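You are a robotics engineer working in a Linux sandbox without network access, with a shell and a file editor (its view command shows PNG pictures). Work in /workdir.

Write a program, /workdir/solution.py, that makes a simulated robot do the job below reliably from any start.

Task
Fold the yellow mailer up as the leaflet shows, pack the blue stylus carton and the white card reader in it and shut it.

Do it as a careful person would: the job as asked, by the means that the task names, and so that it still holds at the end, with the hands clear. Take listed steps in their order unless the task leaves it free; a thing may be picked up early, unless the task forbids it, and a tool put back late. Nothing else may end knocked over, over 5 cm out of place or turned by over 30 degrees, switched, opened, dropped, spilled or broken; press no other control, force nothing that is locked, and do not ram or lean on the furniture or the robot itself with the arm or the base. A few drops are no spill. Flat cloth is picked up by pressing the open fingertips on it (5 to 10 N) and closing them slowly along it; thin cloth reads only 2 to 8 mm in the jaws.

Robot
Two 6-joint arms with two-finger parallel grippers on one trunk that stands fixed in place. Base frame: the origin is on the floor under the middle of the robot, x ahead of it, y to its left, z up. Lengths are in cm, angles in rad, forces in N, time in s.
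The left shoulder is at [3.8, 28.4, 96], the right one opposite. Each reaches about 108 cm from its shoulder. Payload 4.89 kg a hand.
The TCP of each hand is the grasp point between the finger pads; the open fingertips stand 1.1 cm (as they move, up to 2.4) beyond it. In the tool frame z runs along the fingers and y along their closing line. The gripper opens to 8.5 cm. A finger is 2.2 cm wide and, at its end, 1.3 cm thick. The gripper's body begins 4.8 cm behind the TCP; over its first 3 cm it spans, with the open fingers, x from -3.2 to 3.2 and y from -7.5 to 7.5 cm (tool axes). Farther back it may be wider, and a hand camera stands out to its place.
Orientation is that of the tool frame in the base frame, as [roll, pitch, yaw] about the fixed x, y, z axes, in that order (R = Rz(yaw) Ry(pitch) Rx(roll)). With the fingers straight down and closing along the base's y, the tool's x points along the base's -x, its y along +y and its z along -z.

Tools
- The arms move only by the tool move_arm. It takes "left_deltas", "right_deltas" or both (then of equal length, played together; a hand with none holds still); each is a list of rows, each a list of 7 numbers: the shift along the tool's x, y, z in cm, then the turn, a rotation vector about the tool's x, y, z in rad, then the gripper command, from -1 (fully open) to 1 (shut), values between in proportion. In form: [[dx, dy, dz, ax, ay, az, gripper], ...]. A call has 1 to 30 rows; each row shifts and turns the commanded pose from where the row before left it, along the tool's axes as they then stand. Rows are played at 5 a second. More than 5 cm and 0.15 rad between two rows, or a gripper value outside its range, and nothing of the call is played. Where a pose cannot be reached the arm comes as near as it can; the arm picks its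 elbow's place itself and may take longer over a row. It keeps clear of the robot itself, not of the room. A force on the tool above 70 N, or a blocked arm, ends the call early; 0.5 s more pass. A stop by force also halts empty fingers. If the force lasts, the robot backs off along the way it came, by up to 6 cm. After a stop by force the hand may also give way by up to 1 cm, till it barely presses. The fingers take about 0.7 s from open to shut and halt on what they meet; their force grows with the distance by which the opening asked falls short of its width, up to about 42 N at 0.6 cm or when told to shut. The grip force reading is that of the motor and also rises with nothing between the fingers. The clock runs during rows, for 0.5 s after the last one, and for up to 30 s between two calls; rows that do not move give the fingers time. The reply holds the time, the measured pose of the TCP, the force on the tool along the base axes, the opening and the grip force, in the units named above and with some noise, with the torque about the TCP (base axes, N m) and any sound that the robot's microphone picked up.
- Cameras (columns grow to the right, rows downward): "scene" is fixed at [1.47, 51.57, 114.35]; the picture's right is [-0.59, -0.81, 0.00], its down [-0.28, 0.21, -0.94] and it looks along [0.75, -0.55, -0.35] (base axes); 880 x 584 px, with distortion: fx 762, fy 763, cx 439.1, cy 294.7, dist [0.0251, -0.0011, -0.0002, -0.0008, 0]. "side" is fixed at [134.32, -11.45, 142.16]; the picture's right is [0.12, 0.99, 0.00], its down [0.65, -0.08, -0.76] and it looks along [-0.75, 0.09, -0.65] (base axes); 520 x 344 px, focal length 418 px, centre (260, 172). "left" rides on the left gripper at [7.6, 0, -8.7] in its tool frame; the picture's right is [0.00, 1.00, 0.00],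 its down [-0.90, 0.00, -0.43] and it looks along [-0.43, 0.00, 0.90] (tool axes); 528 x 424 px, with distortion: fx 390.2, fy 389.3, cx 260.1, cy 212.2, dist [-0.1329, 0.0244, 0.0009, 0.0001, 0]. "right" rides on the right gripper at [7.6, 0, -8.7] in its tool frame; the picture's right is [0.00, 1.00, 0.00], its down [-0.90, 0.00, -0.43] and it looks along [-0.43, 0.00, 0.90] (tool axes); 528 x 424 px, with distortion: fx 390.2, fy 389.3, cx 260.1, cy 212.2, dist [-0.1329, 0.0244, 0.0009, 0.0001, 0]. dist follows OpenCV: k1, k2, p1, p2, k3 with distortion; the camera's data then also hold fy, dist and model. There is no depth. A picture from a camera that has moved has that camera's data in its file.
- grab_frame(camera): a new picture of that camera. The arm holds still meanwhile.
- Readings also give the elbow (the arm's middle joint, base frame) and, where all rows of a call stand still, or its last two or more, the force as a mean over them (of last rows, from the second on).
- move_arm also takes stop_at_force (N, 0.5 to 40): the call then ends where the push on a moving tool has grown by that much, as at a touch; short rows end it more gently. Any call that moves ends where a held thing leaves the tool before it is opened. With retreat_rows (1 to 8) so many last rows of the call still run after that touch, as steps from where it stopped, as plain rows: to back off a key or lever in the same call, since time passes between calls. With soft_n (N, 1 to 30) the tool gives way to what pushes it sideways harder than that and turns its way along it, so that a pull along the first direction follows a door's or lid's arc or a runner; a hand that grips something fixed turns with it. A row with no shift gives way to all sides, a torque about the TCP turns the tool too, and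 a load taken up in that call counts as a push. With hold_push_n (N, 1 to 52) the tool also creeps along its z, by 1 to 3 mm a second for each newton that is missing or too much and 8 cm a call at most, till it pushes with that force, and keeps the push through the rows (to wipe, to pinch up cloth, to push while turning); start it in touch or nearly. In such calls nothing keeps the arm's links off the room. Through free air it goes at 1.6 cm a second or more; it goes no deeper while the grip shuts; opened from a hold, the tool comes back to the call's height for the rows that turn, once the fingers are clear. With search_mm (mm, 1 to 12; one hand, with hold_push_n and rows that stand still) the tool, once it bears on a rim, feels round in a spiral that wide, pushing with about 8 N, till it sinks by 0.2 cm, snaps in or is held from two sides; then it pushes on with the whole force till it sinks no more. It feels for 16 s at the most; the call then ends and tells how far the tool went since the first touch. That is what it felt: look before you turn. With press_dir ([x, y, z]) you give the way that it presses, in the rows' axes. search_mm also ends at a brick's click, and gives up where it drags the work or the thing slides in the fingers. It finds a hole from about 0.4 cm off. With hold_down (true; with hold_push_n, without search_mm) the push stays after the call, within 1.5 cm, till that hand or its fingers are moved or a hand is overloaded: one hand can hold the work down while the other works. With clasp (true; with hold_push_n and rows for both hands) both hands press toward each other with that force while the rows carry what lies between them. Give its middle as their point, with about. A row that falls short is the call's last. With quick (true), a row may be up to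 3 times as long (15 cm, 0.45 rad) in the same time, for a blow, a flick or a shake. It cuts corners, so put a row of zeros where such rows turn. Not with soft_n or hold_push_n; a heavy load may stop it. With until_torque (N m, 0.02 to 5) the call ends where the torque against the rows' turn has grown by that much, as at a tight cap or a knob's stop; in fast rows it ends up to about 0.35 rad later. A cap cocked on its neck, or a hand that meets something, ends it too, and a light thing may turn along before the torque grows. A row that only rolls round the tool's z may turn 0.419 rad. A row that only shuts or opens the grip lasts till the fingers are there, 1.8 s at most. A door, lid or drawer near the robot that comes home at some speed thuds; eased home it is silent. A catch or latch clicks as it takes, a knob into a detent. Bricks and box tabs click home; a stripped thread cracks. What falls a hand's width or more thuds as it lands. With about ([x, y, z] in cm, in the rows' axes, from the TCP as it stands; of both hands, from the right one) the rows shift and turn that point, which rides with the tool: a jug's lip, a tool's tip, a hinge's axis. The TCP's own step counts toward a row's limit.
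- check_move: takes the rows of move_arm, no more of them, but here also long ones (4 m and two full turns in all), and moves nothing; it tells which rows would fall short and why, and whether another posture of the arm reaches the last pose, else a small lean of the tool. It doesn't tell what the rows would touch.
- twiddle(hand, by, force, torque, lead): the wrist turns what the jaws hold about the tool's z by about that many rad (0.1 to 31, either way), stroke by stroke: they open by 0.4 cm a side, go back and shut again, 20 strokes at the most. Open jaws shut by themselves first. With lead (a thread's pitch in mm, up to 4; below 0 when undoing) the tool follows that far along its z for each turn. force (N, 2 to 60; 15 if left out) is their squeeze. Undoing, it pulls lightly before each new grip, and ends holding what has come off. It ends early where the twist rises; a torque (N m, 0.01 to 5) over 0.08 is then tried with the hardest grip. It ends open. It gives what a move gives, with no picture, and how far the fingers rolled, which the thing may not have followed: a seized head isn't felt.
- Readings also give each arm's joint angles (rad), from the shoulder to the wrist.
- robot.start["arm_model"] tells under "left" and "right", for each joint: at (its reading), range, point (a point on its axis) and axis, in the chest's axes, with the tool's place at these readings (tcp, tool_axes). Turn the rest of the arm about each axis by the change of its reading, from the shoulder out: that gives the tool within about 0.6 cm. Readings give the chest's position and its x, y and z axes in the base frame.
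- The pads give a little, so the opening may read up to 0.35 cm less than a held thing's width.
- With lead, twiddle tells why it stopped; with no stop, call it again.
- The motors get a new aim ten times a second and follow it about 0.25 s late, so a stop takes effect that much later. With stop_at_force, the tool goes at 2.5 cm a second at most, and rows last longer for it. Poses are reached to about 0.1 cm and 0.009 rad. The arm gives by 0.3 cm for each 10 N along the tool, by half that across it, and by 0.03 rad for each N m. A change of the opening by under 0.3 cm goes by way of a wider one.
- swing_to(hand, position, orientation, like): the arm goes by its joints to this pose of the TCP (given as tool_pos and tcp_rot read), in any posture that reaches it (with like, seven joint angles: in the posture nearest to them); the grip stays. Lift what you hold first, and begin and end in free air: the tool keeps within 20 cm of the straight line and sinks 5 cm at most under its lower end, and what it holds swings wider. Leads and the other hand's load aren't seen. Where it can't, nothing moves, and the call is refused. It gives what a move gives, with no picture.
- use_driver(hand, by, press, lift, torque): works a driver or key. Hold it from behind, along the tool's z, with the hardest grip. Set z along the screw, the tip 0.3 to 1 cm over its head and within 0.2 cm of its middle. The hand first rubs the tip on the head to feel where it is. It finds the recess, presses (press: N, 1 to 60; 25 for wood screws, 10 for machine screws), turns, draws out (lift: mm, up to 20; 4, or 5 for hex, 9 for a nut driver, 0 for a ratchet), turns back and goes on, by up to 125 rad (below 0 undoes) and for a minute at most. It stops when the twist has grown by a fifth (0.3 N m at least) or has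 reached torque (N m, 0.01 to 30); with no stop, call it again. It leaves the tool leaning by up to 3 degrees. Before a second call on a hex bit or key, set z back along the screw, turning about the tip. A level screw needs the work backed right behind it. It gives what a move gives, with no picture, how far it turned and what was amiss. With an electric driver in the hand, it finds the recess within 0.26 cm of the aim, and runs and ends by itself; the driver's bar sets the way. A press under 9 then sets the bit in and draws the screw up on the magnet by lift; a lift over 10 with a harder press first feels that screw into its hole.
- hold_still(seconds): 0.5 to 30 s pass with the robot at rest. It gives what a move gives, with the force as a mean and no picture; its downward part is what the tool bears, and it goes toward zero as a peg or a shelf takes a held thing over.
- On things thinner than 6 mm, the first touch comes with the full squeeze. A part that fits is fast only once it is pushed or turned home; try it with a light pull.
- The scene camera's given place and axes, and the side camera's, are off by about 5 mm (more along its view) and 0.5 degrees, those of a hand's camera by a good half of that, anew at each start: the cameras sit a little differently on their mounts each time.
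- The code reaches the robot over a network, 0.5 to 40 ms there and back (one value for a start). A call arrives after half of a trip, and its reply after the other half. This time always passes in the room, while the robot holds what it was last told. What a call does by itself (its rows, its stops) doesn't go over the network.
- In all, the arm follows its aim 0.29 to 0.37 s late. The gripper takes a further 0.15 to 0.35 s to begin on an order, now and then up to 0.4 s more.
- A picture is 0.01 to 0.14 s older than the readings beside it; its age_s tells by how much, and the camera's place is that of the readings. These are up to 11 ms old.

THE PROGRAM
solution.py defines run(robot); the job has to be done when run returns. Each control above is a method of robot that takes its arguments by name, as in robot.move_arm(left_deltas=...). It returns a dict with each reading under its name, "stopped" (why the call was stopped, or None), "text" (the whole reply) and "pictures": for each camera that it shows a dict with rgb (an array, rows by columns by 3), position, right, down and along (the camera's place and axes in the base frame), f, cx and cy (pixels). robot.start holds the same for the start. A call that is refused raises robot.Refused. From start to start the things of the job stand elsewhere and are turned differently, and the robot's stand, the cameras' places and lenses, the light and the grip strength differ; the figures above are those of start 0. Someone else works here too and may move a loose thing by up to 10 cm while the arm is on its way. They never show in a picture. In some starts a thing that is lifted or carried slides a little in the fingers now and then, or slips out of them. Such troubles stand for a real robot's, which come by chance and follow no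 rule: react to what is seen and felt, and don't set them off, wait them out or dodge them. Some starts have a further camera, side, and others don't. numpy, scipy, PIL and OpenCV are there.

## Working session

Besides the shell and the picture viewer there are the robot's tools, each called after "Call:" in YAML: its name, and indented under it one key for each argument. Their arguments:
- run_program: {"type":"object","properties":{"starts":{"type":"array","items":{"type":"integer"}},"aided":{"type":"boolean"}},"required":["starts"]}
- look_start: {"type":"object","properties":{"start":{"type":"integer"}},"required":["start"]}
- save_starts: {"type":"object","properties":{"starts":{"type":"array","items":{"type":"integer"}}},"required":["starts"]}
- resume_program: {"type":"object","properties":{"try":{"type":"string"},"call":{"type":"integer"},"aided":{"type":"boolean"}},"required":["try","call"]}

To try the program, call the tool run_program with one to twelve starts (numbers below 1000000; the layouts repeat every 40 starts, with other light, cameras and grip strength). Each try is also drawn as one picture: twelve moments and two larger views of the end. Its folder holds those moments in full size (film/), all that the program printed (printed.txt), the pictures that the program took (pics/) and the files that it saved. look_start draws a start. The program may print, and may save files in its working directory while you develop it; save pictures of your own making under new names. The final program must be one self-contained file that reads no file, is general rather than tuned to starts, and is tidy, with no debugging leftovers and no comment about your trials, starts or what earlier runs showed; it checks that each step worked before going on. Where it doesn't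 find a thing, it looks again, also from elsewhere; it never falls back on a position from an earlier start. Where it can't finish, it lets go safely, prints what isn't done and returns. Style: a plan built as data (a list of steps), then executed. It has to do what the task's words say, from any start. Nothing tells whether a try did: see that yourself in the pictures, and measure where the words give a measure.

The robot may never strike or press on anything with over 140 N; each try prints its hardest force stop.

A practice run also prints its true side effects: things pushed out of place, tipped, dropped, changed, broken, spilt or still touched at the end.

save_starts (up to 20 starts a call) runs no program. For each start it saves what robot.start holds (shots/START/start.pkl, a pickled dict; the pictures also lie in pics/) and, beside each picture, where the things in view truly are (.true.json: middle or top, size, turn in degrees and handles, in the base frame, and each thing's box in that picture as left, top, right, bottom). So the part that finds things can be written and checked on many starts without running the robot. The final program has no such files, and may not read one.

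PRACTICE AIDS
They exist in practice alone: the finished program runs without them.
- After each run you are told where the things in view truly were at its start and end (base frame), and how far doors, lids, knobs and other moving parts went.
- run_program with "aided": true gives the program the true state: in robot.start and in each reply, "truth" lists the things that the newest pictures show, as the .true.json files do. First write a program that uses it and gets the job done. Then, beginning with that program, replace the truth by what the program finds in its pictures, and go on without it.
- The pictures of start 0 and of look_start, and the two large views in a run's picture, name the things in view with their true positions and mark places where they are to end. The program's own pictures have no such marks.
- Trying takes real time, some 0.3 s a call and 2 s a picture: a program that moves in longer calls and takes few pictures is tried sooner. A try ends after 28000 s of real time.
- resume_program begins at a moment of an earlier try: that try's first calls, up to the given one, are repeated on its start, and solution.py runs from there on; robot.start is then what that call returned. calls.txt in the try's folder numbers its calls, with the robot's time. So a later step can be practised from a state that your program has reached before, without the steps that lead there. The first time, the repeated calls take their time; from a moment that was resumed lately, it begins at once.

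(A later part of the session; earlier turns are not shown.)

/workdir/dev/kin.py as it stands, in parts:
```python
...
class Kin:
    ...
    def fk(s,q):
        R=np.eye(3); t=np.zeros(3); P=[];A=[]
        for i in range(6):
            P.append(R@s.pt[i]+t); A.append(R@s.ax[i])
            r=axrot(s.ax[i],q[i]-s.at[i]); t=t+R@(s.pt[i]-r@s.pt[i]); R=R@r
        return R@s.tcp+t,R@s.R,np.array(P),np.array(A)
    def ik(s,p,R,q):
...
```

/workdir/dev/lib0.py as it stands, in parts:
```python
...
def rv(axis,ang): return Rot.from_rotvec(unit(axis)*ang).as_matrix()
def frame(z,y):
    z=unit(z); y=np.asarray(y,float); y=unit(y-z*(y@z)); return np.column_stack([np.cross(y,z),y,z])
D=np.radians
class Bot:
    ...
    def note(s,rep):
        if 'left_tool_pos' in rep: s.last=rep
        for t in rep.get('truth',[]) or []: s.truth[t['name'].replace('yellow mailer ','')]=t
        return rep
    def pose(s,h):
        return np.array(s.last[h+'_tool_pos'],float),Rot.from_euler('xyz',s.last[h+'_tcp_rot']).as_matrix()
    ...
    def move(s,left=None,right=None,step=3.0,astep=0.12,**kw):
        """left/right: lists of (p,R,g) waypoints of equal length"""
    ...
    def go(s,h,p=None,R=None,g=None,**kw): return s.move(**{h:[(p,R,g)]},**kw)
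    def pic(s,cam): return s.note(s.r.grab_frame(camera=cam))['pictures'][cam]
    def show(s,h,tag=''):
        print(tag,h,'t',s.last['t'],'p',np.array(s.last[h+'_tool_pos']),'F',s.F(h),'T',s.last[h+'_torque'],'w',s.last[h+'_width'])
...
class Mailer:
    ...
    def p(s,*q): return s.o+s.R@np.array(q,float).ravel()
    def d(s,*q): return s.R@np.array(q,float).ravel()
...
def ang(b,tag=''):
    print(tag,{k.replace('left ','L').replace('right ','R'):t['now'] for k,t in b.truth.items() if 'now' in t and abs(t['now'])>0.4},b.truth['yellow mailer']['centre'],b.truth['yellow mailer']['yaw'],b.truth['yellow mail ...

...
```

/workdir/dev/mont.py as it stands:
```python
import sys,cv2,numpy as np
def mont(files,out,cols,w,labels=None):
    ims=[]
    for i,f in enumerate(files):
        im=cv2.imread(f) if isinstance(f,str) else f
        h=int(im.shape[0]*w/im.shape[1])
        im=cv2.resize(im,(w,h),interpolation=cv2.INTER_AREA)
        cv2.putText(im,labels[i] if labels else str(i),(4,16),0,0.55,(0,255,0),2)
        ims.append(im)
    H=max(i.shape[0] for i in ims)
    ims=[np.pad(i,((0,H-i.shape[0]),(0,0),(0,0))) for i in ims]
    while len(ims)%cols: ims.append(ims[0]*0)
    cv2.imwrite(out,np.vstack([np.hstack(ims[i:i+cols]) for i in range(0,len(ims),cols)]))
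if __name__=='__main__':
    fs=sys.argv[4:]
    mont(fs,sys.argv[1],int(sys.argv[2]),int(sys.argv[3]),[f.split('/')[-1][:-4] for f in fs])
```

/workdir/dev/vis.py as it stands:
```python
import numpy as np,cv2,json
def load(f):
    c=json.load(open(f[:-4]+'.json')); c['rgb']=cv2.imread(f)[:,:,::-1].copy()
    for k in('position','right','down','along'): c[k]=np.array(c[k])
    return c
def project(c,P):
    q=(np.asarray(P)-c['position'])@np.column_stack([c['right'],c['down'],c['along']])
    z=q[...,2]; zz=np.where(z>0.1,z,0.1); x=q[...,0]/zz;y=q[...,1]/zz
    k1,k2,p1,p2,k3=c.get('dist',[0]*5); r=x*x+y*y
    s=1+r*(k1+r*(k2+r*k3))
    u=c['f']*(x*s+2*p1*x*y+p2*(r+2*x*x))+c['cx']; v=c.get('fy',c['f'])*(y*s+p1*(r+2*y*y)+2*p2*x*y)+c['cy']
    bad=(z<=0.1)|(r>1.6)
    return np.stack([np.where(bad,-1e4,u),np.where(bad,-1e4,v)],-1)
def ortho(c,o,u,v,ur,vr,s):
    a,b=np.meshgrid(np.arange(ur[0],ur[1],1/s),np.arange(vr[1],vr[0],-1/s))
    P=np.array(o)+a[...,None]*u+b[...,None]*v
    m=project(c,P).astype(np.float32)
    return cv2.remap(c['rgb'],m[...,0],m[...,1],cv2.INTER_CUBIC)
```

Call:
run_program:
  starts: [17]
  aided: true

```text
start 17: the program ran to its end; ended at 32 s after 18 calls; force stops 0; side effects: mailer is still touched; mailer back is still touched; picture: runs/008_start17/film.png
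truly, at the start (base frame, cm): yellow mailer middle [69.0, 7.1, 74.1], turned -96.0 degrees; blue stylus carton middle [84.9, -17.3, 74.8], turned 129.0 degrees; yellow mailer inside top [69.4, 7.0, 74.3], turned -96.0 degrees; white card reader middle [102.9, -6.2, 74.8], turned -56.0 degrees; yellow mailer left front ear middle [62.2, 18.5, 74.1], turned to -0.0 degrees (shut 90.0, open 0.0); yellow mailer left wall top middle [70.5, 22.0, 74.1], turned to -0.0 degrees (shut 90.0, open 0.0); yellow mailer left inner wall middle [70.8, 25.1, 74.1], turned to -0.0 degrees (shut 90.0, open 0.0); yellow mailer left outer wall middle [70.2, 18.8, 74.1], turned to -0.0 degrees (shut 90.0, open 0.0); yellow mailer front wall middle [61.0, 7.9, 74.1], turned to 0.0 degrees (shut 90.0, open 0.0); yellow mailer left back ear middle [77.9, 17.0, 74.1], turned to 0.0 degrees (shut 90.0, open 0.0); magnifying glass middle [66.5, -56.6, 82.9], turned -131.0 degrees; yellow mailer right inner wall middle [67.2, -11.0, 74.1], turned to -0.0 degrees (shut 90.0, open 0.0); yellow mailer right front ear middle [60.1, -2.8, 74.1], turned to -0.0 degrees (shut 90.0, open 0.0); yellow mailer right wall top middle [67.5, -7.8, 74.1], turned to -0.0 degrees (shut 90.0, open 0.0); yellow mailer back wall middle [77.0, 6.3, 74.1], turned to -0.0 degrees (shut 90.0, open 0.0); yellow mailer right outer wall middle [67.8, -4.6, 74.1], turned to -0.0 degrees (shut 90.0, open 0.0)
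truly, at the end (base frame, cm): yellow mailer middle [69.4, 7.1, 74.1], turned -95.0 degrees; blue stylus carton middle [84.9, -17.3, 74.8], turned 129.0 degrees; yellow mailer inside top [69.8, 7.0, 74.3], turned -95.0 degrees; white card reader middle [102.9, -6.2, 74.8], turned -56.0 degrees; yellow mailer left outer wall middle [70.3, 18.8, 74.2], turned to 0.1 degrees (shut 90.0, open 0.0); yellow mailer front wall middle [61.4, 7.7, 74.7], turned to 10.5 degrees (shut 90.0, open 0.0); yellow mailer left back ear middle [78.1, 17.2, 74.1], turned to 0.1 degrees (shut 90.0, open 0.0); yellow mailer back wall middle [77.4, 6.4, 74.1], turned to 0.0 degrees (shut 90.0, open 0.0); yellow mailer left wall top middle [70.5, 22.0, 74.2], turned to -0.0 degrees (shut 90.0, open 0.0); yellow mailer left front ear middle [62.4, 18.4, 74.6], turned to 0.0 degrees (shut 90.0, open 0.0); yellow mailer right front ear middle [60.7, -3.0, 74.7], turned to 0.0 degrees (shut 90.0, open 0.0); yellow mailer left inner wall middle [70.8, 25.2, 74.2], turned to -0.0 degrees (shut 90.0, open 0.0); yellow mailer left lid wing middle [86.0, 15.6, 74.2], turned to 0.0 degrees (shut 90.0, open 0.0); yellow mailer lid middle [85.2, 5.8, 74.2], turned to -0.0 degrees (shut 90.0, open 0.0); yellow mailer right outer wall middle [68.4, -4.6, 74.2], turned to 0.3 degrees (shut 90.0, open 0.0); yellow mailer right back ear middle [76.4, -4.3, 74.2], turned to -0.0 degrees (shut 90.0, open 0.0)
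truly, parts that move: yellow mailer left front ear turns from 90 (shut) to 0 (open) degrees: -0 at the start, -0 to -0 on the way, 0 at the end; yellow mailer left wall top turns from 90 (shut) to 0 (open) degrees: -0 at the start, -0 to -0 on the way, -0 at the end; yellow mailer left inner wall turns from 90 (shut) to 0 (open) degrees: -0 at the start, -0 to -0 on the way, -0 at the end; yellow mailer left outer wall turns from 90 (shut) to 0 (open) degrees: -0 at the start, -0 to 0.1 on the way, 0.1 at the end; yellow mailer front wall turns from 90 (shut) to 0 (open) degrees: 0 at the start, 0 to 31.5 on the way, 10.5 at the end; yellow mailer left back ear turns from 90 (shut) to 0 (open) degrees: 0 at the start, 0 to 0.1 on the way, 0.1 at the end; yellow mailer right inner wall turns from 90 (shut) to 0 (open) degrees: -0 at the start, -0 to -0 on the way, -0 at the end; yellow mailer right front ear turns from 90 (shut) to 0 (open) degrees: -0 at the start, -0 to -0 on the way, 0 at the end
 left t 10.1 p [70.07 12.56 75.74] F [-0.2  0.9  0.1] T [0.01, -0.03, 0.03] w 8.54
 left t 11.6 p [70.13 12.54 75.63] F [-8.4 -1.3 33.3] T [0.21, 0.28, -0.01] w 8.54
 right t 15.1 p [56.68  4.5  76.59] F [-2.1  0.2  0.1] T [0.04, 0.05, 0.0] w 0.0
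edge -10.88073574644123
0 right t 17.0 p [56.92  4.4  76.5 ] F [-11.3   0.4   4.7] T [0.06, 0.17, 0.02] w 0.0
 {} [69.2, 7.1, 74.1] -95.0 0
5 right t 18.6 p [56.96  4.38 76.67] F [-8.   1.2 -0.6] T [0.06, 0.17, 0.02] w 0.0
 {'front wall': 1.9} [69.2, 7.1, 74.1] -95.0 0
10 right t 20.3 p [57.03  4.35 77.15] F [-6.3  1.6 -1.8] T [0.06, 0.13, 0.04] w 0.0
 {'front wall': 6.4} [69.3, 7.1, 74.1] -95.0 0
20 right t 22.1 p [57.24  4.29 77.95] F [-8.2  1.5 -1.8] T [0.04, 0.22, 0.03] w 0.0
 {'front wall': 14.4} [69.3, 7.1, 74.1] -95.0 0
30 right t 24.0 p [57.57  4.26 78.79] F [-10.1   0.6  -0.2] T [-0.02, 0.25, -0.01] w 0.0
 {'front wall': 22.7} [69.3, 7.1, 74.1] -94.0 0
40 right t 25.8 p [58.    4.18 79.58] F [-9.9  0.1  2. ] T [0.0, 0.22, 0.02] w 0.0
 {'front wall': 31.5} [69.4, 7.1, 74.1] -94.0 0
 {'front wall': 10.5} [69.4, 7.1, 74.1] -94.0 0
 {'front wall': 10.5} [69.4, 7.1, 74.1] -94.0 0
 {'front wall': 10.5} [69.4, 7.1, 74.1] -95.0 0
```

```bash
cd /workdir; cat > dev/e4.py <<'E'
def run(robot):
    b=Bot(robot); b.pic('scene'); b.pic('side'); m=Mailer(b)
    Rl=b.pose('left')[1]
    b.go('left',b.pose('left')[0]+4*Z)
    Rl=frame(m.d(0.45,-0.4,-1),m.d(0,1,0))
    if Rl[:,0]@m.d(-1,0,0)<0: Rl=Rl@rv(Z,np.pi)
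    tl=lambda *q: m.p(*q)-Rl[:,2]*2.41
    b.go('left',tl(-2,3.5,3),Rl,1);b.go('left',tl(-2,3.5,1.5))
    b.go('left',tl(-2,3.5,-0.5),stop_at_force=3,step=0.2); b.show('left')
    b.move(left=[(None,None,None)]*4,hold_push_n=35,hold_down=True,press_dir=list(Rl.T@-Z)); b.show('left')
    Rr=b.pose('right')[1]; U=3
    # corner of the fingertip that faces the wall
    tr=lambda v,z,R=Rr: m.p(U,v,z)-R[:,2]*2.41+R[:,0]*1.1
    now=lambda: b.truth['front wall']['now']
    L=5.65
    b.go('right',tr(-12,0.1))
    a0=now()
    b.move(right=[(tr(-5.15-(L-0.6)*np.cos(D(a)),0.1+(L-.4)*(np.sin(D(a))-np.sin(D(a0)))),None,None) for a in [a0,a0,*range(15,66,5)]],step=0.5); b.show('right'); ang(b,'held')
    b.go('right',b.cmd['right'][0]+m.d(0,-4,0)); ang(b,'free')
    R2=rv(m.d(1,0,0),D(35))@Rr
    print(R2[:,2],m.d(0,1,0))
    def at(a,r=4.5): return (tr(-5.15-r*np.cos(D(a))-0.14*np.sin(D(a)),0.14+r*np.sin(D(a))-0.14*np.cos(D(a)),R2),R2,None)
    b.go('right',tr(-13,2,R2),R2)
    for top in (75,90,105,120,135,150):
        a0=now()
        b.move(right=[at(a) for a in np.linspace(a0-8,top,10)]+[at(top)]*3,step=1); b.show('right'); ang(b,f'held {top}')
        b.move(right=[at(a) for a in np.linspace(top,max(top-55,30),6)],step=1); ang(b,'free')
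    b.note(robot.hold_still(seconds=30));  ang(b,'30 s')
    b.pic('scene')
E
cat dev/lib0.py dev/e4.py > solution.py
```

```text
(no output)
```

Call:
resume_program:
  try: "runs/008_start17"
  call: 17
  aided: true

```text
start 17: the program ran to its end; ended at 108 s after 25 calls; force stops 0; side effects: mailer is still touched; mailer front is still touched; picture: runs/009_start17/film.png
truly, at the start (base frame, cm): yellow mailer middle [69.0, 7.1, 74.1], turned -96.0 degrees; blue stylus carton middle [84.9, -17.3, 74.8], turned 129.0 degrees; yellow mailer inside top [69.4, 7.0, 74.3], turned -96.0 degrees; white card reader middle [102.9, -6.2, 74.8], turned -56.0 degrees; yellow mailer left front ear middle [62.2, 18.5, 74.1], turned to -0.0 degrees (shut 90.0, open 0.0); yellow mailer left wall top middle [70.5, 22.0, 74.1], turned to -0.0 degrees (shut 90.0, open 0.0); yellow mailer left inner wall middle [70.8, 25.1, 74.1], turned to -0.0 degrees (shut 90.0, open 0.0); yellow mailer left outer wall middle [70.2, 18.8, 74.1], turned to -0.0 degrees (shut 90.0, open 0.0); yellow mailer front wall middle [61.0, 7.9, 74.1], turned to 0.0 degrees (shut 90.0, open 0.0); yellow mailer left back ear middle [77.9, 17.0, 74.1], turned to 0.0 degrees (shut 90.0, open 0.0); magnifying glass middle [66.5, -56.6, 82.9], turned -131.0 degrees; yellow mailer right inner wall middle [67.2, -11.0, 74.1], turned to -0.0 degrees (shut 90.0, open 0.0); yellow mailer right front ear middle [60.1, -2.8, 74.1], turned to -0.0 degrees (shut 90.0, open 0.0); yellow mailer right wall top middle [67.5, -7.8, 74.1], turned to -0.0 degrees (shut 90.0, open 0.0); yellow mailer back wall middle [77.0, 6.3, 74.1], turned to -0.0 degrees (shut 90.0, open 0.0);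 yellow mailer right outer wall middle [67.8, -4.6, 74.1], turned to -0.0 degrees (shut 90.0, open 0.0)
truly, at the end (base frame, cm): yellow mailer middle [69.7, 7.0, 74.1], turned -94.0 degrees; blue stylus carton middle [84.9, -17.3, 74.8], turned 129.0 degrees; yellow mailer inside top [70.1, 7.0, 74.3], turned -94.0 degrees; white card reader middle [102.9, -6.2, 74.8], turned -56.0 degrees; yellow mailer front wall middle [64.5, 7.4, 77.0], turned to 89.4 degrees (shut 90.0, open 0.0); yellow mailer back wall middle [77.7, 6.5, 74.2], turned to 0.2 degrees (shut 90.0, open 0.0); yellow mailer right front ear middle [63.7, -3.3, 76.9], turned to -0.7 degrees (shut 90.0, open 0.0); yellow mailer left back ear middle [78.3, 17.2, 74.2], turned to 0.1 degrees (shut 90.0, open 0.0); yellow mailer left outer wall middle [70.5, 18.8, 74.2], turned to 0.3 degrees (shut 90.0, open 0.0); yellow mailer left front ear middle [65.2, 18.1, 76.9], turned to -0.7 degrees (shut 90.0, open 0.0); yellow mailer lid middle [85.6, 5.9, 74.2], turned to -0.1 degrees (shut 90.0, open 0.0); yellow mailer left wall top middle [70.7, 22.0, 74.2], turned to -0.0 degrees (shut 90.0, open 0.0); yellow mailer right outer wall middle [68.8, -4.7, 74.2], turned to 0.1 degrees (shut 90.0, open 0.0); yellow mailer left lid wing middle [86.3, 15.7, 74.2], turned to -0.0 degrees (shut 90.0, open 0.0); yellow mailer right back ear middle [76.8, -4.2, 74.2], turned to 0.1 degrees (shut 90.0, open 0.0); yellow mailer right wall top middle [68.6, -7.9, 74.2], turned to -0.0 degrees (shut 90.0, open 0.0)
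truly, parts that move: yellow mailer left front ear turns from 90 (shut) to 0 (open) degrees: -0 at the start, -12.8 to -0 on the way, -0.7 at the end; yellow mailer left wall top turns from 90 (shut) to 0 (open) degrees: -0 at the start, -0 to -0 on the way, -0 at the end; yellow mailer left inner wall turns from 90 (shut) to 0 (open) degrees: -0 at the start, -0 to -0 on the way, -0 at the end; yellow mailer left outer wall turns from 90 (shut) to 0 (open) degrees: -0 at the start, -0 to 1 on the way, 0.3 at the end; yellow mailer front wall turns from 90 (shut) to 0 (open) degrees: 0 at the start, 0 to 141.1 on the way, 89.4 at the end; yellow mailer left back ear turns from 90 (shut) to 0 (open) degrees: 0 at the start, 0 to 0.1 on the way, 0.1 at the end; yellow mailer right inner wall turns from 90 (shut) to 0 (open) degrees: -0 at the start, -0 to -0 on the way, -0 at the end; yellow mailer right front ear turns from 90 (shut) to 0 (open) degrees: -0 at the start, -12.8 to -0 on the way, -0.7 at the end
  lag left [-0.33 -0.01 -1.63] []
  lag left [-0.33 -0.15 -1.57] []
  lag left [-0.34 -0.14 -0.78] []
 left t 36.5 p [73.53  9.52 76.93] F [-0.1 -0.5  3.7] T [0.01, 0.01, 0.0] w 0.0
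 left t 38.0 p [73.54  9.52 76.75] F [-6.8  1.3 33.5] T [0.09, 0.3, 0.02] w 0.0
 right t 42.9 p [60.54  4.95 80.43] F [-4.8  0.9  2.9] T [0.01, 0.02, 0.0] w 0.03
held {'Louter wall': 1.0, 'front wall': 64.0} [69.6, 7.1, 74.1] -94.0 0
free {'Louter wall': 0.9, 'front wall': 29.2} [69.6, 7.1, 74.1] -94.0 0
[ 0.57 -0.05 -0.82] [ 1.   -0.09  0.  ]
 right t 49.7 p [60.22  4.91 79.88] F [-4.4 -0.8  0.1] T [-0.04, 0.05, 0.03] w 0.03
held 75 {'Louter wall': 0.9, 'front wall': 69.3} [69.6, 7.1, 74.1] -94.0 0
free {'Louter wall': 0.9, 'front wall': 33.9} [69.6, 7.1, 74.1] -94.0 0
 right t 54.8 p [61.37  4.88 80.17] F [-3.2 -1.7  0.5] T [-0.01, 0.05, -0.01] w 0.03
held 90 {'Louter wall': 0.9, 'front wall': 83.6} [69.6, 7.1, 74.1] -94.0 0
free {'Louter wall': 0.9, 'front wall': 41.8} [69.6, 7.1, 74.1] -94.0 0
 right t 59.9 p [62.63  4.73 80.12] F [-2.6  0.6  2.8] T [-0.03, -0.02, 0.02] w 0.03
held 105 {'Louter wall': 0.9, 'front wall': 99.1} [69.6, 7.1, 74.1] -94.0 0
free {'Louter wall': 0.9, 'front wall': 50.3} [69.6, 7.1, 74.1] -94.0 0
 right t 65.0 p [63.67  4.62 79.68] F [-3.4  0.9  0.7] T [0.04, 0.02, 0.04] w 0.03
held 120 {'Louter wall': 0.9, 'front wall': 113.1} [69.6, 7.0, 74.1] -94.0 0
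free {'Louter wall': 0.9, 'front wall': 61.9} [69.6, 7.0, 74.1] -94.0 0
 right t 70.1 p [64.62  4.52 78.99] F [-1.7  0.8  3.2] T [0.03, -0.09, 0.02] w 0.03
held 135 {'Louter wall': 0.5, 'front wall': 128.1} [69.6, 7.0, 74.1] -94.0 0
free {'Louter wall': 0.5, 'front wall': 76.1} [69.7, 7.0, 74.1] -94.0 0
 right t 75.2 p [65.32  4.41 78.25] F [-5.4  0.4  6.8] T [0.0, -0.09, 0.01] w 0.03
held 150 {'front wall': 141.1, 'Lfront ear': -12.8, 'Rfront ear': -12.8} [69.7, 7.0, 74.1] -94.0 0
free {'front wall': 89.4, 'Lfront ear': -0.7, 'Rfront ear': -0.7} [69.7, 7.0, 74.1] -94.0 0
30 s {'front wall': 89.4, 'Lfront ear': -0.7, 'Rfront ear': -0.7} [69.7, 7.0, 74.1] -94.0 0
```

```bash
cd /workdir
python3 - <<'E'
import json,glob,numpy as np,collections,sys
sys.path.insert(0,'dev')
from vis import *
np.set_printoptions(precision=3,suppress=True)
A=collections.defaultdict(list)
for s in range(40):
    T={}
    for f in sorted(glob.glob(f'shots/{s}/pics/*.true.json')):
        for t in json.load(open(f))['things']: T[t['name']]=t
    m=T['yellow mailer'];a=np.radians(m['yaw']);R=np.array([[np.cos(a),-np.sin(a)],[np.sin(a),np.cos(a)]])
    for n,t in T.items():
        if 'pivot' in t: A[n].append(np.r_[R.T@(np.array(t['pivot'][:2])-m['centre'][:2]),R.T@(np.array(t['centre'][:2])-m['centre'][:2])])
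for n,v in sorted(A.items()): print(n[14:].ljust(18),len(v),np.mean(v,0),np.std(v,0).max().round(2))
from mont import mont
ims=[]
for s in [0,1,2,5,7,12,14,22]:
    c=load(f'shots/{s}/pics/000_side.png')
    im=ortho(c,[0,0,74],np.array([0,-1.,0]),np.array([1.,0,0]),(-70,70),(10,130),4)[:,:,::-1].copy()
    for x in range(20,130,20):
        for y in range(-60,70,20): cv2.circle(im,((70-y)*4,(130-x)*4),2,(0,0,255) if y==0 or x==60 else (0,255,0),-1)
    ims.append(im)
mont(ims,'pics/a.png',4,440,[str(s) for s in [0,1,2,5,7,12,14,22]])
E
```

```text
back wall          35 [ 0.004  5.151 -0.007  8.077] 0.06
front wall         31 [ 0.012 -5.14   0.027 -8.015] 0.05
left back ear      36 [ -8.488   8.116 -10.747   7.884] 0.06
left front ear     33 [ -8.474  -8.131 -10.719  -7.912] 0.07
left inner wall    35 [-15.311  -0.016 -18.132  -0.014] 0.1
left lid wing      34 [-7.721 15.775 -9.837 15.957] 0.09
left outer wall    36 [ -8.827  -0.009 -11.751  -0.009] 0.07
left wall top      36 [-14.624  -0.011 -14.981  -0.008] 0.08
lid                28 [-0.011 10.956 -0.026 15.951] 0.09
right back ear     15 [ 8.506  8.125 10.746  7.895] 0.06
right front ear    30 [ 8.507 -8.107 10.753 -7.896] 0.07
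right inner wall   18 [15.322  0.022 18.15   0.038] 0.08
right lid wing     14 [ 7.695 15.791  9.814 15.969] 0.1
right outer wall   22 [ 8.838  0.01  11.76  -0.002] 0.06
right wall top     19 [14.654  0.02  14.997  0.02 ] 0.08
tuck flap          20 [-0.015 20.912 -0.024 23.469] 0.11
```

View /workdir/pics/a.png

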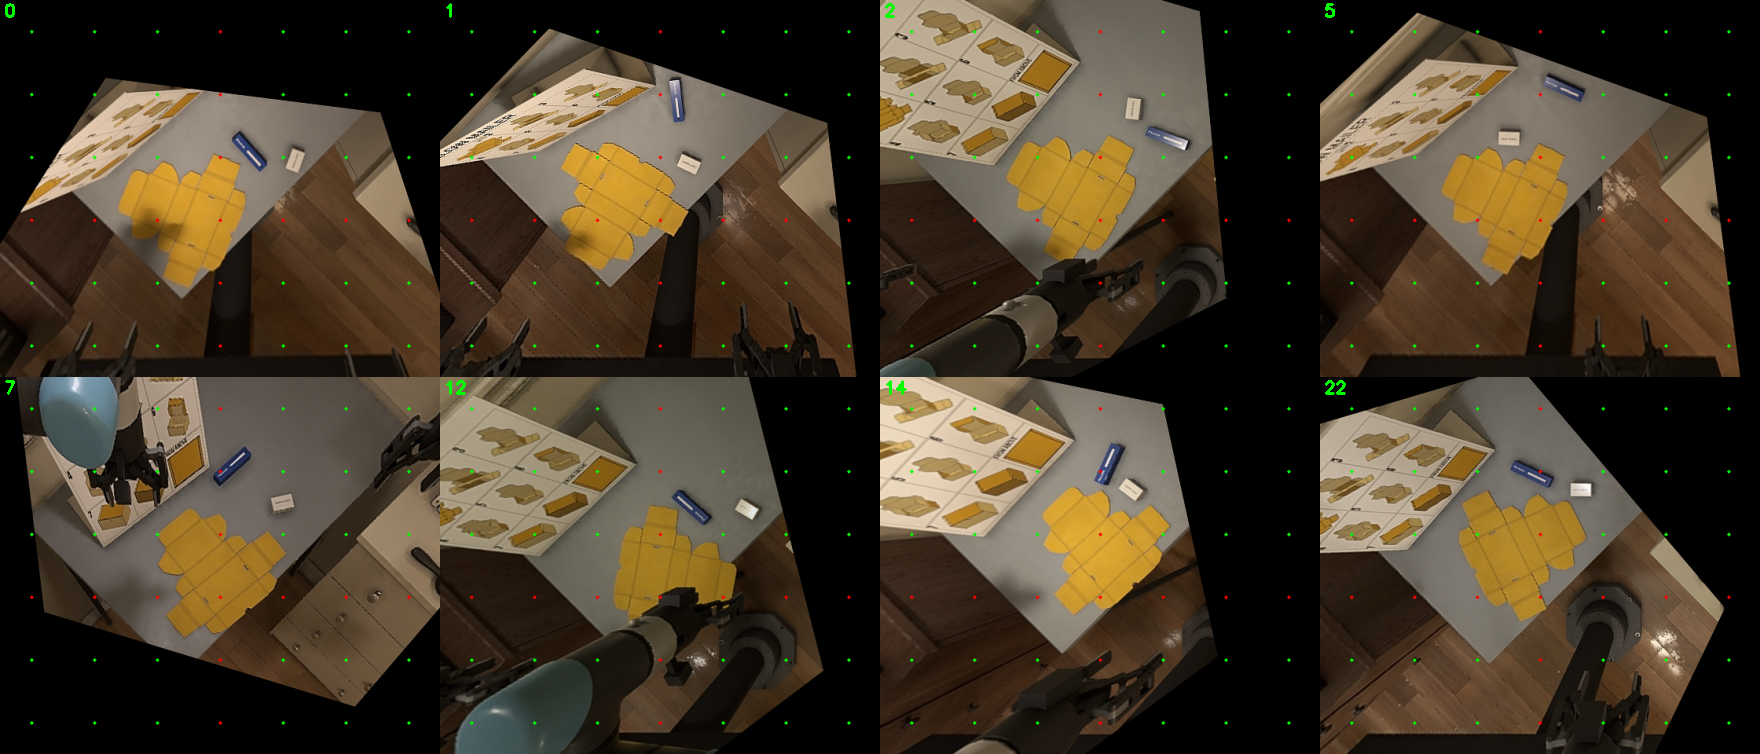

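```bash
cd /workdir; mkdir -p src; cat > src/a_geom.py <<'E'
"""Fold a roll-end mailer, pack a stylus carton and a card reader in it, and shut it.

The mailer's frame: u across it (to its right), v from the front wall toward the lid, z up
from the table. Lengths are in cm, and angles in degrees unless they go to the robot.
"""
from collections import namedtuple

import cv2
import numpy as np
from scipy.spatial.transform import Rotation

X, Y, Z = np.eye(3)
LEFT, RIGHT = -1, 1
NAME = {LEFT: "left", RIGHT: "right"}


class Failed(Exception):
    """A step cannot be brought to a good end."""


# ---------------------------------------------------------------- geometry

def vec(*values):
    return np.array(values, float)


def norm(v):
    return float(np.linalg.norm(v))


def unit(v):
    return np.asarray(v, float) / norm(v)


def sin(degrees):
    return np.sin(np.radians(degrees))


def cos(degrees):
    return np.cos(np.radians(degrees))


def wrap(degrees, period=360):
    return (degrees + period / 2) % period - period / 2


def span(start, end, step):
    """Evenly spaced values from start to end, at most step apart."""
    return np.linspace(start, end, max(2, int(np.ceil(abs(end - start) / step)) + 1))


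def turn(axis, degrees):
    x, y, z = axis
    cross = np.array([[0, -z, y], [z, 0, -x], [-y, x, 0]])
    return np.eye(3) + sin(degrees) * cross + (1 - cos(degrees)) * cross @ cross


def rotvec(matrix):
    return Rotation.from_matrix(matrix).as_rotvec()


# ---------------------------------------------------------------- the gripper

OPEN = 8.5
PAD_WIDTH, PAD_THICK = 2.2, 0.75
UPRIGHT = np.column_stack([-Y, -X, -Z])
Pose = namedtuple("Pose", "p R width")


def tip_reach(width):
    """How far the fingertips stand beyond the TCP at this opening."""
    return 1.13 + 0.93 * (np.sqrt(5.7 ** 2 - (width / 2 - 0.5) ** 2) - 4.293)


def lean(out=0.0, back=0.0, twist=0.0, side=RIGHT):
    """A tool orientation in the mailer's frame.

    With all at zero the fingers point down and close along u, with the camera to the front.
    The wrist leans out to the given side and back toward the lid; a twist of 90 brings the
    camera round to that side.
    """
    tilt = Rotation.from_rotvec([-back, side * out, 0], degrees=True).as_matrix()
    return tilt @ turn(Z, side * twist) @ UPRIGHT


def tips_at(point, R, width=0.0):
    """The pose with the middle between the fingertips at point."""
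    return Pose(np.asarray(point, float) - R[:, 2] * tip_reach(width), R, width)


def tip_extent(R, normal):
    """How far the shut fingertips stand out from their middle, against normal."""
    x, y, z = R.T @ normal
    return abs(x) * PAD_WIDTH / 2 + max(abs(y) * PAD_THICK, abs(y) * 1.3 + z * 0.7)


def tips_on(point, normal, R):
    """The pose in which the shut fingertips just touch a plane at point."""
    return tips_at(point + normal * tip_extent(R, normal), R)


def shifted(pose, by):
    return pose._replace(p=pose.p + by)


# ---------------------------------------------------------------- the mailer

CARD = 0.28
Panel = namedtuple("Panel", "parent pivot out length outline")


def mirrored(half):
    return half + [(-u, v) for u, v in reversed(half)]


def blank_panels():
    """Each panel as it lies flat: a point of its crease, the way out from there, its outline."""
    notch = [(1.2 * cos(a), -10.85 + 1.2 * sin(a)) for a in (70, 35, 0)]
    round_end = [(5.0 + 2.2 * cos(a), 23.9 + 2.2 * sin(a)) for a in (0, 22, 45, 68, 90)]
    panels = {
        "base": Panel(None, (0, 0), (0, 1), 0, mirrored([(8.83, -5.15), (8.83, 5.15)])),
        "front": Panel("base", (0, -5.15), (0, -1), 5.7,
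                       mirrored(notch + [(8.5, -10.85), (8.5, -5.15)])),
        "back": Panel("base", (0, 5.15), (0, 1), 5.8, mirrored([(8.5, 5.15), (8.5, 10.95)])),
        "lid": Panel("back", (0, 10.95), (0, 1), 9.97, mirrored([(7.72, 10.95), (7.72, 20.92)])),
        "tuck": Panel("lid", (0, 20.92), (0, 1), 5.18, mirrored([(7.2, 20.92)] + round_end)),
    }
    ear = [(8.5, 5.42), (12.85, 5.42), (13.15, 5.72), (13.15, 9.1), (10.8, 10.55), (8.5, 10.7)]
    sides = {
        "front ear": ("front", (8.5, -5.15), 4.65, [(u, -v) for u, v in reversed(ear)]),
        "back ear": ("back", (8.5, 5.15), 4.65, ear),
        "outer": ("base", (8.83, 0), 5.8, [(8.83, -5.2), (14.63, -5.2), (14.63, 5.2), (8.83, 5.2)]),
        "top": ("outer", (14.63, 0), 0.69,
                [(14.63, -4.85), (15.32, -4.85), (15.32, 4.85), (14.63, 4.85)]),
        "inner": ("top", (15.32, 0), 5.48,
                  [(15.32, -4.85), (20.8, -4.5), (20.8, 4.5), (15.32, 4.85)]),
        "wing": ("lid", (7.72, 10.95), 4.78,
                 [(7.72, 11.25), (8.9, 11.6), (10.1, 12.45), (11.3, 13.75), (12.5, 15.5),
                  (12.5, 18.6), (7.72, 20.25)]),
    }
    for side in NAME:
        for name, (parent, (u0, v0), length, outline) in sides.items():
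            parent = parent if parent in ("base", "front", "back", "lid") else (parent, side)
            outline = [(side * u, v) for u, v in outline][::side]
            panels[name, side] = Panel(parent, (side * u0, v0), (side, 0), length, outline)
    return panels


PANELS = blank_panels()


class Mailer:
    """Where the mailer lies and how far each crease is folded."""

    def __init__(self, origin, yaw, folds=None):
        self.origin, self.yaw = np.array(origin, float), float(yaw)
        self.folds = dict.fromkeys(list(PANELS)[1:], 0.0) | (folds or {})

    @property
    def R(self):
        return turn(Z, self.yaw)

    def refolded(self, folds):
        return Mailer(self.origin, self.yaw, self.folds | folds)

    def to_base(self, pose):
        return Pose(self.origin + self.R @ pose.p, self.R @ pose.R, pose.width)

    def to_own(self, pose):
        return Pose(self.R.T @ (pose.p - self.origin), self.R.T @ pose.R, pose.width)

    def placing(self, name):
        """The turn and the shift that take a panel from where it lies flat to where it is."""
        panel = PANELS[name]
        if panel.parent is None:
            return np.eye(3), np.zeros(3)
        R, t = self.placing(panel.parent)
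        pivot = vec(*panel.pivot, CARD / 2)
        fold = turn((panel.out[1], -panel.out[0], 0), self.folds[name])
        return R @ fold, t + R @ (pivot - fold @ pivot)

    def spot(self, name, radius, along=0.0):
        """A point on a panel's outer face, radius from its crease, and the normal there."""
        panel = PANELS[name]
        out = vec(*panel.out, 0)
        R, t = self.placing(name)
        flat = vec(*panel.pivot, 0) + radius * out + along * np.abs(out[[1, 0, 2]])
        return R @ flat + t, -R[:, 2]
E
cat > dev/clear.py <<'E'
import sys,pickle; sys.path.insert(0,'/workdir/src')
from a_geom import *
import numpy as np
np.set_printoptions(precision=2,suppress=True,linewidth=150)
def boxes(w):
    t=tip_reach(w); B={}
    def add(n,x,y,z,R=None,c=None): B[n]=(np.array([np.mean(x),np.mean(y),np.mean(z)]) if c is None else c,np.abs([x[1]-x[0],y[1]-y[0],z[1]-z[0]])/2,np.eye(3) if R is None else R)
    for s,n in((1,'+'),(-1,'-')):
        add('pad'+n,(-1.1,1.1),(s*w/2,s*(w/2+.75)),(t-3.75,t))
        add('pad_b'+n,(-1.1,1.1),(s*(w/2+.7),s*(w/2+1.3)),(t-3.9,t-.7))
        add('knuckle'+n,(-1.35,1.35),(s*w/2,s*(w/2+3.0)),(t-5.5,t-4.1))
        a=np.array([0,s*(w/2+.9),t-4.4]); b=np.array([0,s*1.3,-8.1]); d=unit(a-b)
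        add('link'+n,(-1.95,1.95),(-.65,.65),(0,norm(a-b)+1.2),np.column_stack([X,np.cross(d,X),d]),(a+b)/2)
        add('outer'+n,(-1.7,1.7),(s*5.9,s*7.4),(-9.2,-3.5))
    add('palm0',(-1.5,1.5),(-2.6,2.6),(-6.5,-4.8)); add('palm',(-2,2),(-6,6),(-9.3,-6.5))
    for k in range(2):
        add(f'body{k}',(-3.3,3.3),(-3.3,3.3),(-20,-8.8),turn(Z,45*k))
        add(f'wrist{k}',(-4.2,4.2),(-4.2,4.2),(-30,-18.5),turn(Z,45*k))
    add('cam',(-1.4,1.4),(-1.4,1.4),(-1.4,1.4),turn(Y,-25),np.array([7.9,0,-9.6])); add('stick',(3,7),(-.7,.7),(-12,-10))
    add('box',(-5.6,-3),(-1.6,1.6),(-11.7,-7.6))
    return B
_g=np.linspace(-1,1,7); _S=np.array([(a,b,c) for a in _g for b in _g for c in _g if max(abs(a),abs(b),abs(c))==1])
def wb(pose): return {n:(pose.p+pose.R@c,h,pose.R@R) for n,(c,h,R) in boxes(pose.width).items()}
def pts(b): return b[0]+(_S*b[1])@b[2].T
def sdf(b,P):
    q=np.abs((P-b[0])@b[2])-b[1]; return np.linalg.norm(np.maximum(q,0),axis=1)+np.minimum(q.max(1),0)
_PP={}
for n,p in PANELS.items():
    o=np.array(p.outline,np.float32); g=np.array([(a,b) for a in np.arange(o[:,0].min(),o[:,0].max()+.01,.4) for b in np.arange(o[:,1].min(),o[:,1].max()+.01,.4) if cv2.pointPolygonTest(o,(float(a),float(b)),False)>=0])
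    e=np.vstack([np.linspace(a,b,int(norm(a-b)/.25)+2) for a,b in zip(o,np.roll(o,-1,0))]); g=np.vstack([g,e]); _PP[n]=np.c_[g,np.full(len(g),CARD/2)]
def cloud(m):
    C={}
    for n in PANELS: R,t=m.placing(n); C[n]=_PP[n]@R.T+t
    return C
def vs_mailer(pose,m,C=None):
    C=C or cloud(m); out=[]; names=list(C); P=np.vstack([C[n] for n in names]); idx=np.cumsum([0]+[len(C[n]) for n in names])[:-1]
    for k,b in wb(pose).items():
        d=np.minimum.reduceat(sdf(b,P),idx)-CARD/2
        out+=[(x,k,n) for x,n in zip(d,names)]
        out.append((b[0][2]-np.abs(b[2][2])@b[1],k,'table'))
    return sorted(out,key=lambda x:x[0])
def vs_hand(a,b):
    A,B=wb(a),wb(b); kb=list(B); P=np.vstack([pts(B[k]) for k in kb]); best=(99,)
    for k,x in A.items():
        d=sdf(x,P); i=d.argmin()
        if d[i]<best[0]: best=(d[i],k,kb[i//len(_S)])
    return best
def nm(n): return n if isinstance(n,str) else n[0]+'LR'[n[1]>0]
def report(tag,pose,m,other=None,skip=(),n=3):
    v=[x for x in vs_mailer(pose,m) if not(x[1].startswith('pad') and (x[2] in skip))]; seen=set(); o=[]
    for d,k,p in v:
        if p not in seen: seen.add(p); o.append(f'{k}/{nm(p)} {d:.1f}')
    s=' ; '.join(o[:n])
    if other is not None: d,a,b=vs_hand(pose,other); s+=f' || {a}/{b} {d:.1f}'
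    print(tag,s)
exec(open('/workdir/dev/kin.py').read().replace('Rot.','Rotation.'))
_am=pickle.load(open('/workdir/shots/0/start.pkl','rb'))['arm_model']; KIN={s:Kin(_am[NAME[s]]) for s in NAME}
def reach(side,pose,origin=(60,12,74)):
    P=Mailer(origin,-90).to_base(pose); k=KIN[side]; q=k.at.copy(); p0,R0=k.fk(q)[:2]; w=rotvec(P.R@R0.T)
    for f in(.25,.5,.75,1): q,ok=k.ik(p0+(P.p-p0)*f,Rotation.from_rotvec(w*f).as_matrix()@R0,q)
    return ok and bool(np.all((q>k.rng[:,0])&(q<k.rng[:,1]))),q
def draw(m,poses,out,views=((25,-110),(25,-20),(89,-90)),S=14,size=(520,520),ctr=(0,3,8)):
    F=[]
    for n,p in PANELS.items():
        R,t=m.placing(n); F.append((np.c_[np.array(p.outline),np.full(len(p.outline),CARD/2)]@R.T+t,(40,190,240)))
    for i,pose in enumerate(poses):
        for c,h,R in wb(pose).values():
            for ax in range(3):
                for s in(-1,1):
                    q=np.zeros((4,3)); q[:,ax]=s; q[:,(ax+1)%3]=(-1,1,1,-1); q[:,(ax+2)%3]=(-1,-1,1,1); F.append((c+(q*h)@R.T,((200,130,110),(120,120,210))[i%2]))
    ims=[]
    for el,az in views:
        d=vec(cos(el)*cos(az),cos(el)*sin(az),sin(el)); r=unit(np.cross(Z,d)); up=np.cross(d,r)
        im=np.full((*size,3),255,np.uint8); zb=np.full(size,-1e9); yy,xx=np.mgrid[:size[0],:size[1]]
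        for P,col in F:
            P=P-ctr; q=np.c_[size[1]/2+S*P@r,size[0]/2-S*P@up]; nrm=sum(np.cross(a,b) for a,b in zip(P,np.roll(P,-1,0))); nrm=unit(nrm)
            if abs(nrm@d)<1e-2: continue
            k=np.zeros(size,np.uint8); cv2.fillPoly(k,[q.round().astype(np.int32)],1); cv2.polylines(k,[q.round().astype(np.int32)],True,2)
            i=np.nonzero(k); z=np.clip((nrm@P[0]-(i[1]-size[1]/2)/S*(nrm@r)+(i[0]-size[0]/2)/S*(nrm@up))/(nrm@d),(P@d).min(),(P@d).max()); ok=z>zb[i]
            i=(i[0][ok],i[1][ok]); zb[i]=z[ok]; im[i]=np.array(col)*(0.55+0.45*abs(nrm@unit(vec(.3,-.5,.8))))*np.where(k[i]==2,.4,1)[:,None]
        ims.append(im)
    im=np.hstack(ims)
    if out: cv2.imwrite(out,im)
    return im
E
cat > dev/d1.py <<'E'
from clear import *
m=Mailer((0,0,0),0)
print('front: holder L, pusher R')
H=tips_at((-5.5,0.5,.9),lean(30,0,90,LEFT),OPEN); print(reach(LEFT,H))
H2=tips_at((-4.5,2.6,.8),lean(25,5,90,LEFT),2.0)
for a,R in[(0,lean(0,0,0)),(60,lean(0,0,0)),(35,lean(15,-60,0)),(60,lean(15,-40,0)),(90,lean(15,-25,0)),(120,lean(15,-15,0)),(145,lean(15,-15,0))]:
    k=m.refolded({'front':a}); P=tips_on(*k.spot('front',4.3,4.5),R)
    report(f'{a} {reach(RIGHT,P)[0]}',P,k,H2,skip=['front']); report('   H',H2,k,skip=['base'])
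print('back: holder R on outer wall, pusher L')
H=tips_at((14,0,.95),lean(40,0,90),OPEN); print(reach(RIGHT,H))
for a,R in[(45,lean(10,25,0,LEFT)),(70,lean(10,35,0,LEFT)),(90,lean(10,25,0,LEFT)),(120,lean(10,0,0,LEFT)),(145,lean(10,-10,0,LEFT))]:
    k=m.refolded({'back':a,'front':90}); P=tips_on(*k.spot('lid',7,0),R)
    report(f'{a} {reach(LEFT,P)[0]}',P,k,H,skip=['lid']); report('   H',H,k,skip=[('outer',1),('top',1),('inner',1),'table'])
k=m.refolded({'back':90,'front':90})
for tw,o,bk,u,v in[(0,15,-12,-3,.5),(0,10,-15,-3.5,1),(90,25,-20,-4,1.5),(0,25,-12,-2.5,0.5)]:
    H=tips_at((u,v,.6),lean(o,bk,tw,LEFT),0); report(f'ear holder {tw,o,bk,u,v}',H,k.refolded({('front ear',-1):90,('back ear',-1):90}),skip=['base','table'])
E
cd dev; python3 d1.py
```

```text
front: holder L, pusher R
(True, array([-0.03,  0.61,  2.  ,  2.6 ,  1.05, -1.6 ]))
0 True pad+/table -0.7 ; pad_b-/front earR 2.6 ; link-/front 2.8 || outer+/outer- 4.4
   H pad+/table 0.2 ; pad_b+/back 0.5 ; pad_b+/back earL 2.7
60 True link-/front 1.7 ; knuckle-/front earR 2.4 ; pad+/table 3.1 || outer+/outer- 4.1
   H pad+/table 0.2 ; pad_b+/back 0.5 ; pad_b+/back earL 2.7
35 True cam/table -1.3 ; link-/front 1.9 ; knuckle-/front earR 2.1 || outer+/outer- 11.2
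   H pad+/table 0.2 ; pad_b+/back 0.5 ; pad_b+/back earL 2.7
60 True link-/front 2.0 ; knuckle-/front earR 2.1 ; pad-/table 2.4 || outer+/outer- 9.0
   H pad+/table 0.2 ; pad_b+/back 0.5 ; pad_b+/back earL 2.7
90 True pad_b-/front earR 2.3 ; link-/front 2.3 ; pad-/table 3.8 || outer+/outer- 7.1
   H pad+/table 0.2 ; pad_b+/back 0.5 ; outer-/front 0.7
120 True pad_b-/front earR 2.4 ; knuckle-/front 2.8 ; pad-/base 3.6 || outer+/palm 6.0
   H pad+/table 0.2 ; pad_b+/back 0.5 ; outer-/front 0.9
145 True pad-/base 2.4 ; pad_b-/front earR 2.5 ; pad-/table 2.7 || outer+/box 5.0
   H pad+/table 0.2 ; pad_b+/back 0.5 ; knuckle-/front 0.7
back: holder R on outer wall, pusher L
(True, array([ 0.18,  0.74,  1.9 ,  2.8 ,  0.89, -1.33]))
45 True knuckle+/tuck -0.8 ; link+/lid 0.0 ; outer+/wingL 1.8 || outer-/outer- 16.3
   H pad+/front earR 0.0 ; pad-/back earR 0.9 ; link-/innerR 2.1
70 True link-/tuck 0.2 ; link+/lid 0.8 ; outer+/wingL 2.7 || outer-/box 16.4
   H pad+/front earR 0.0 ; pad_b-/back earR 0.4 ; link-/innerR 2.1
90 True link+/tuck 0.8 ; link+/lid 1.2 ; outer+/wingL 3.0 || outer-/box 14.0
   H pad-/back earR 0.0 ; pad+/front earR 0.0 ; link-/innerR 2.1
120 True link+/tuck 1.1 ; link+/lid 1.4 ; outer+/wingL 3.1 || outer-/box 11.9
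   H pad-/back earR -0.1 ; pad+/front earR 0.0 ; link-/innerR 2.1
145 True pad_b+/tuck 1.6 ; link+/lid 2.1 ; pad+/front 2.1 || outer-/box 10.4
   H pad+/front earR 0.0 ; pad-/back earR 0.5 ; link-/innerR 2.1
ear holder (0, 15, -12, -3, 0.5) box/lid 1.0 ; knuckle+/front earL 1.1 ; box/wingL 1.1
ear holder (0, 10, -15, -3.5, 1) knuckle+/front earL 1.0 ; knuckle+/back earL 1.1 ; box/lid 1.2
ear holder (90, 25, -20, -4, 1.5) outer+/lid -0.9 ; outer+/wingL -0.9 ; link-/front earL -0.2
ear holder (0, 25, -12, -2.5, 0.5) palm0/front earL 0.6 ; knuckle+/back earL 0.8 ; box/wingL 1.0
```

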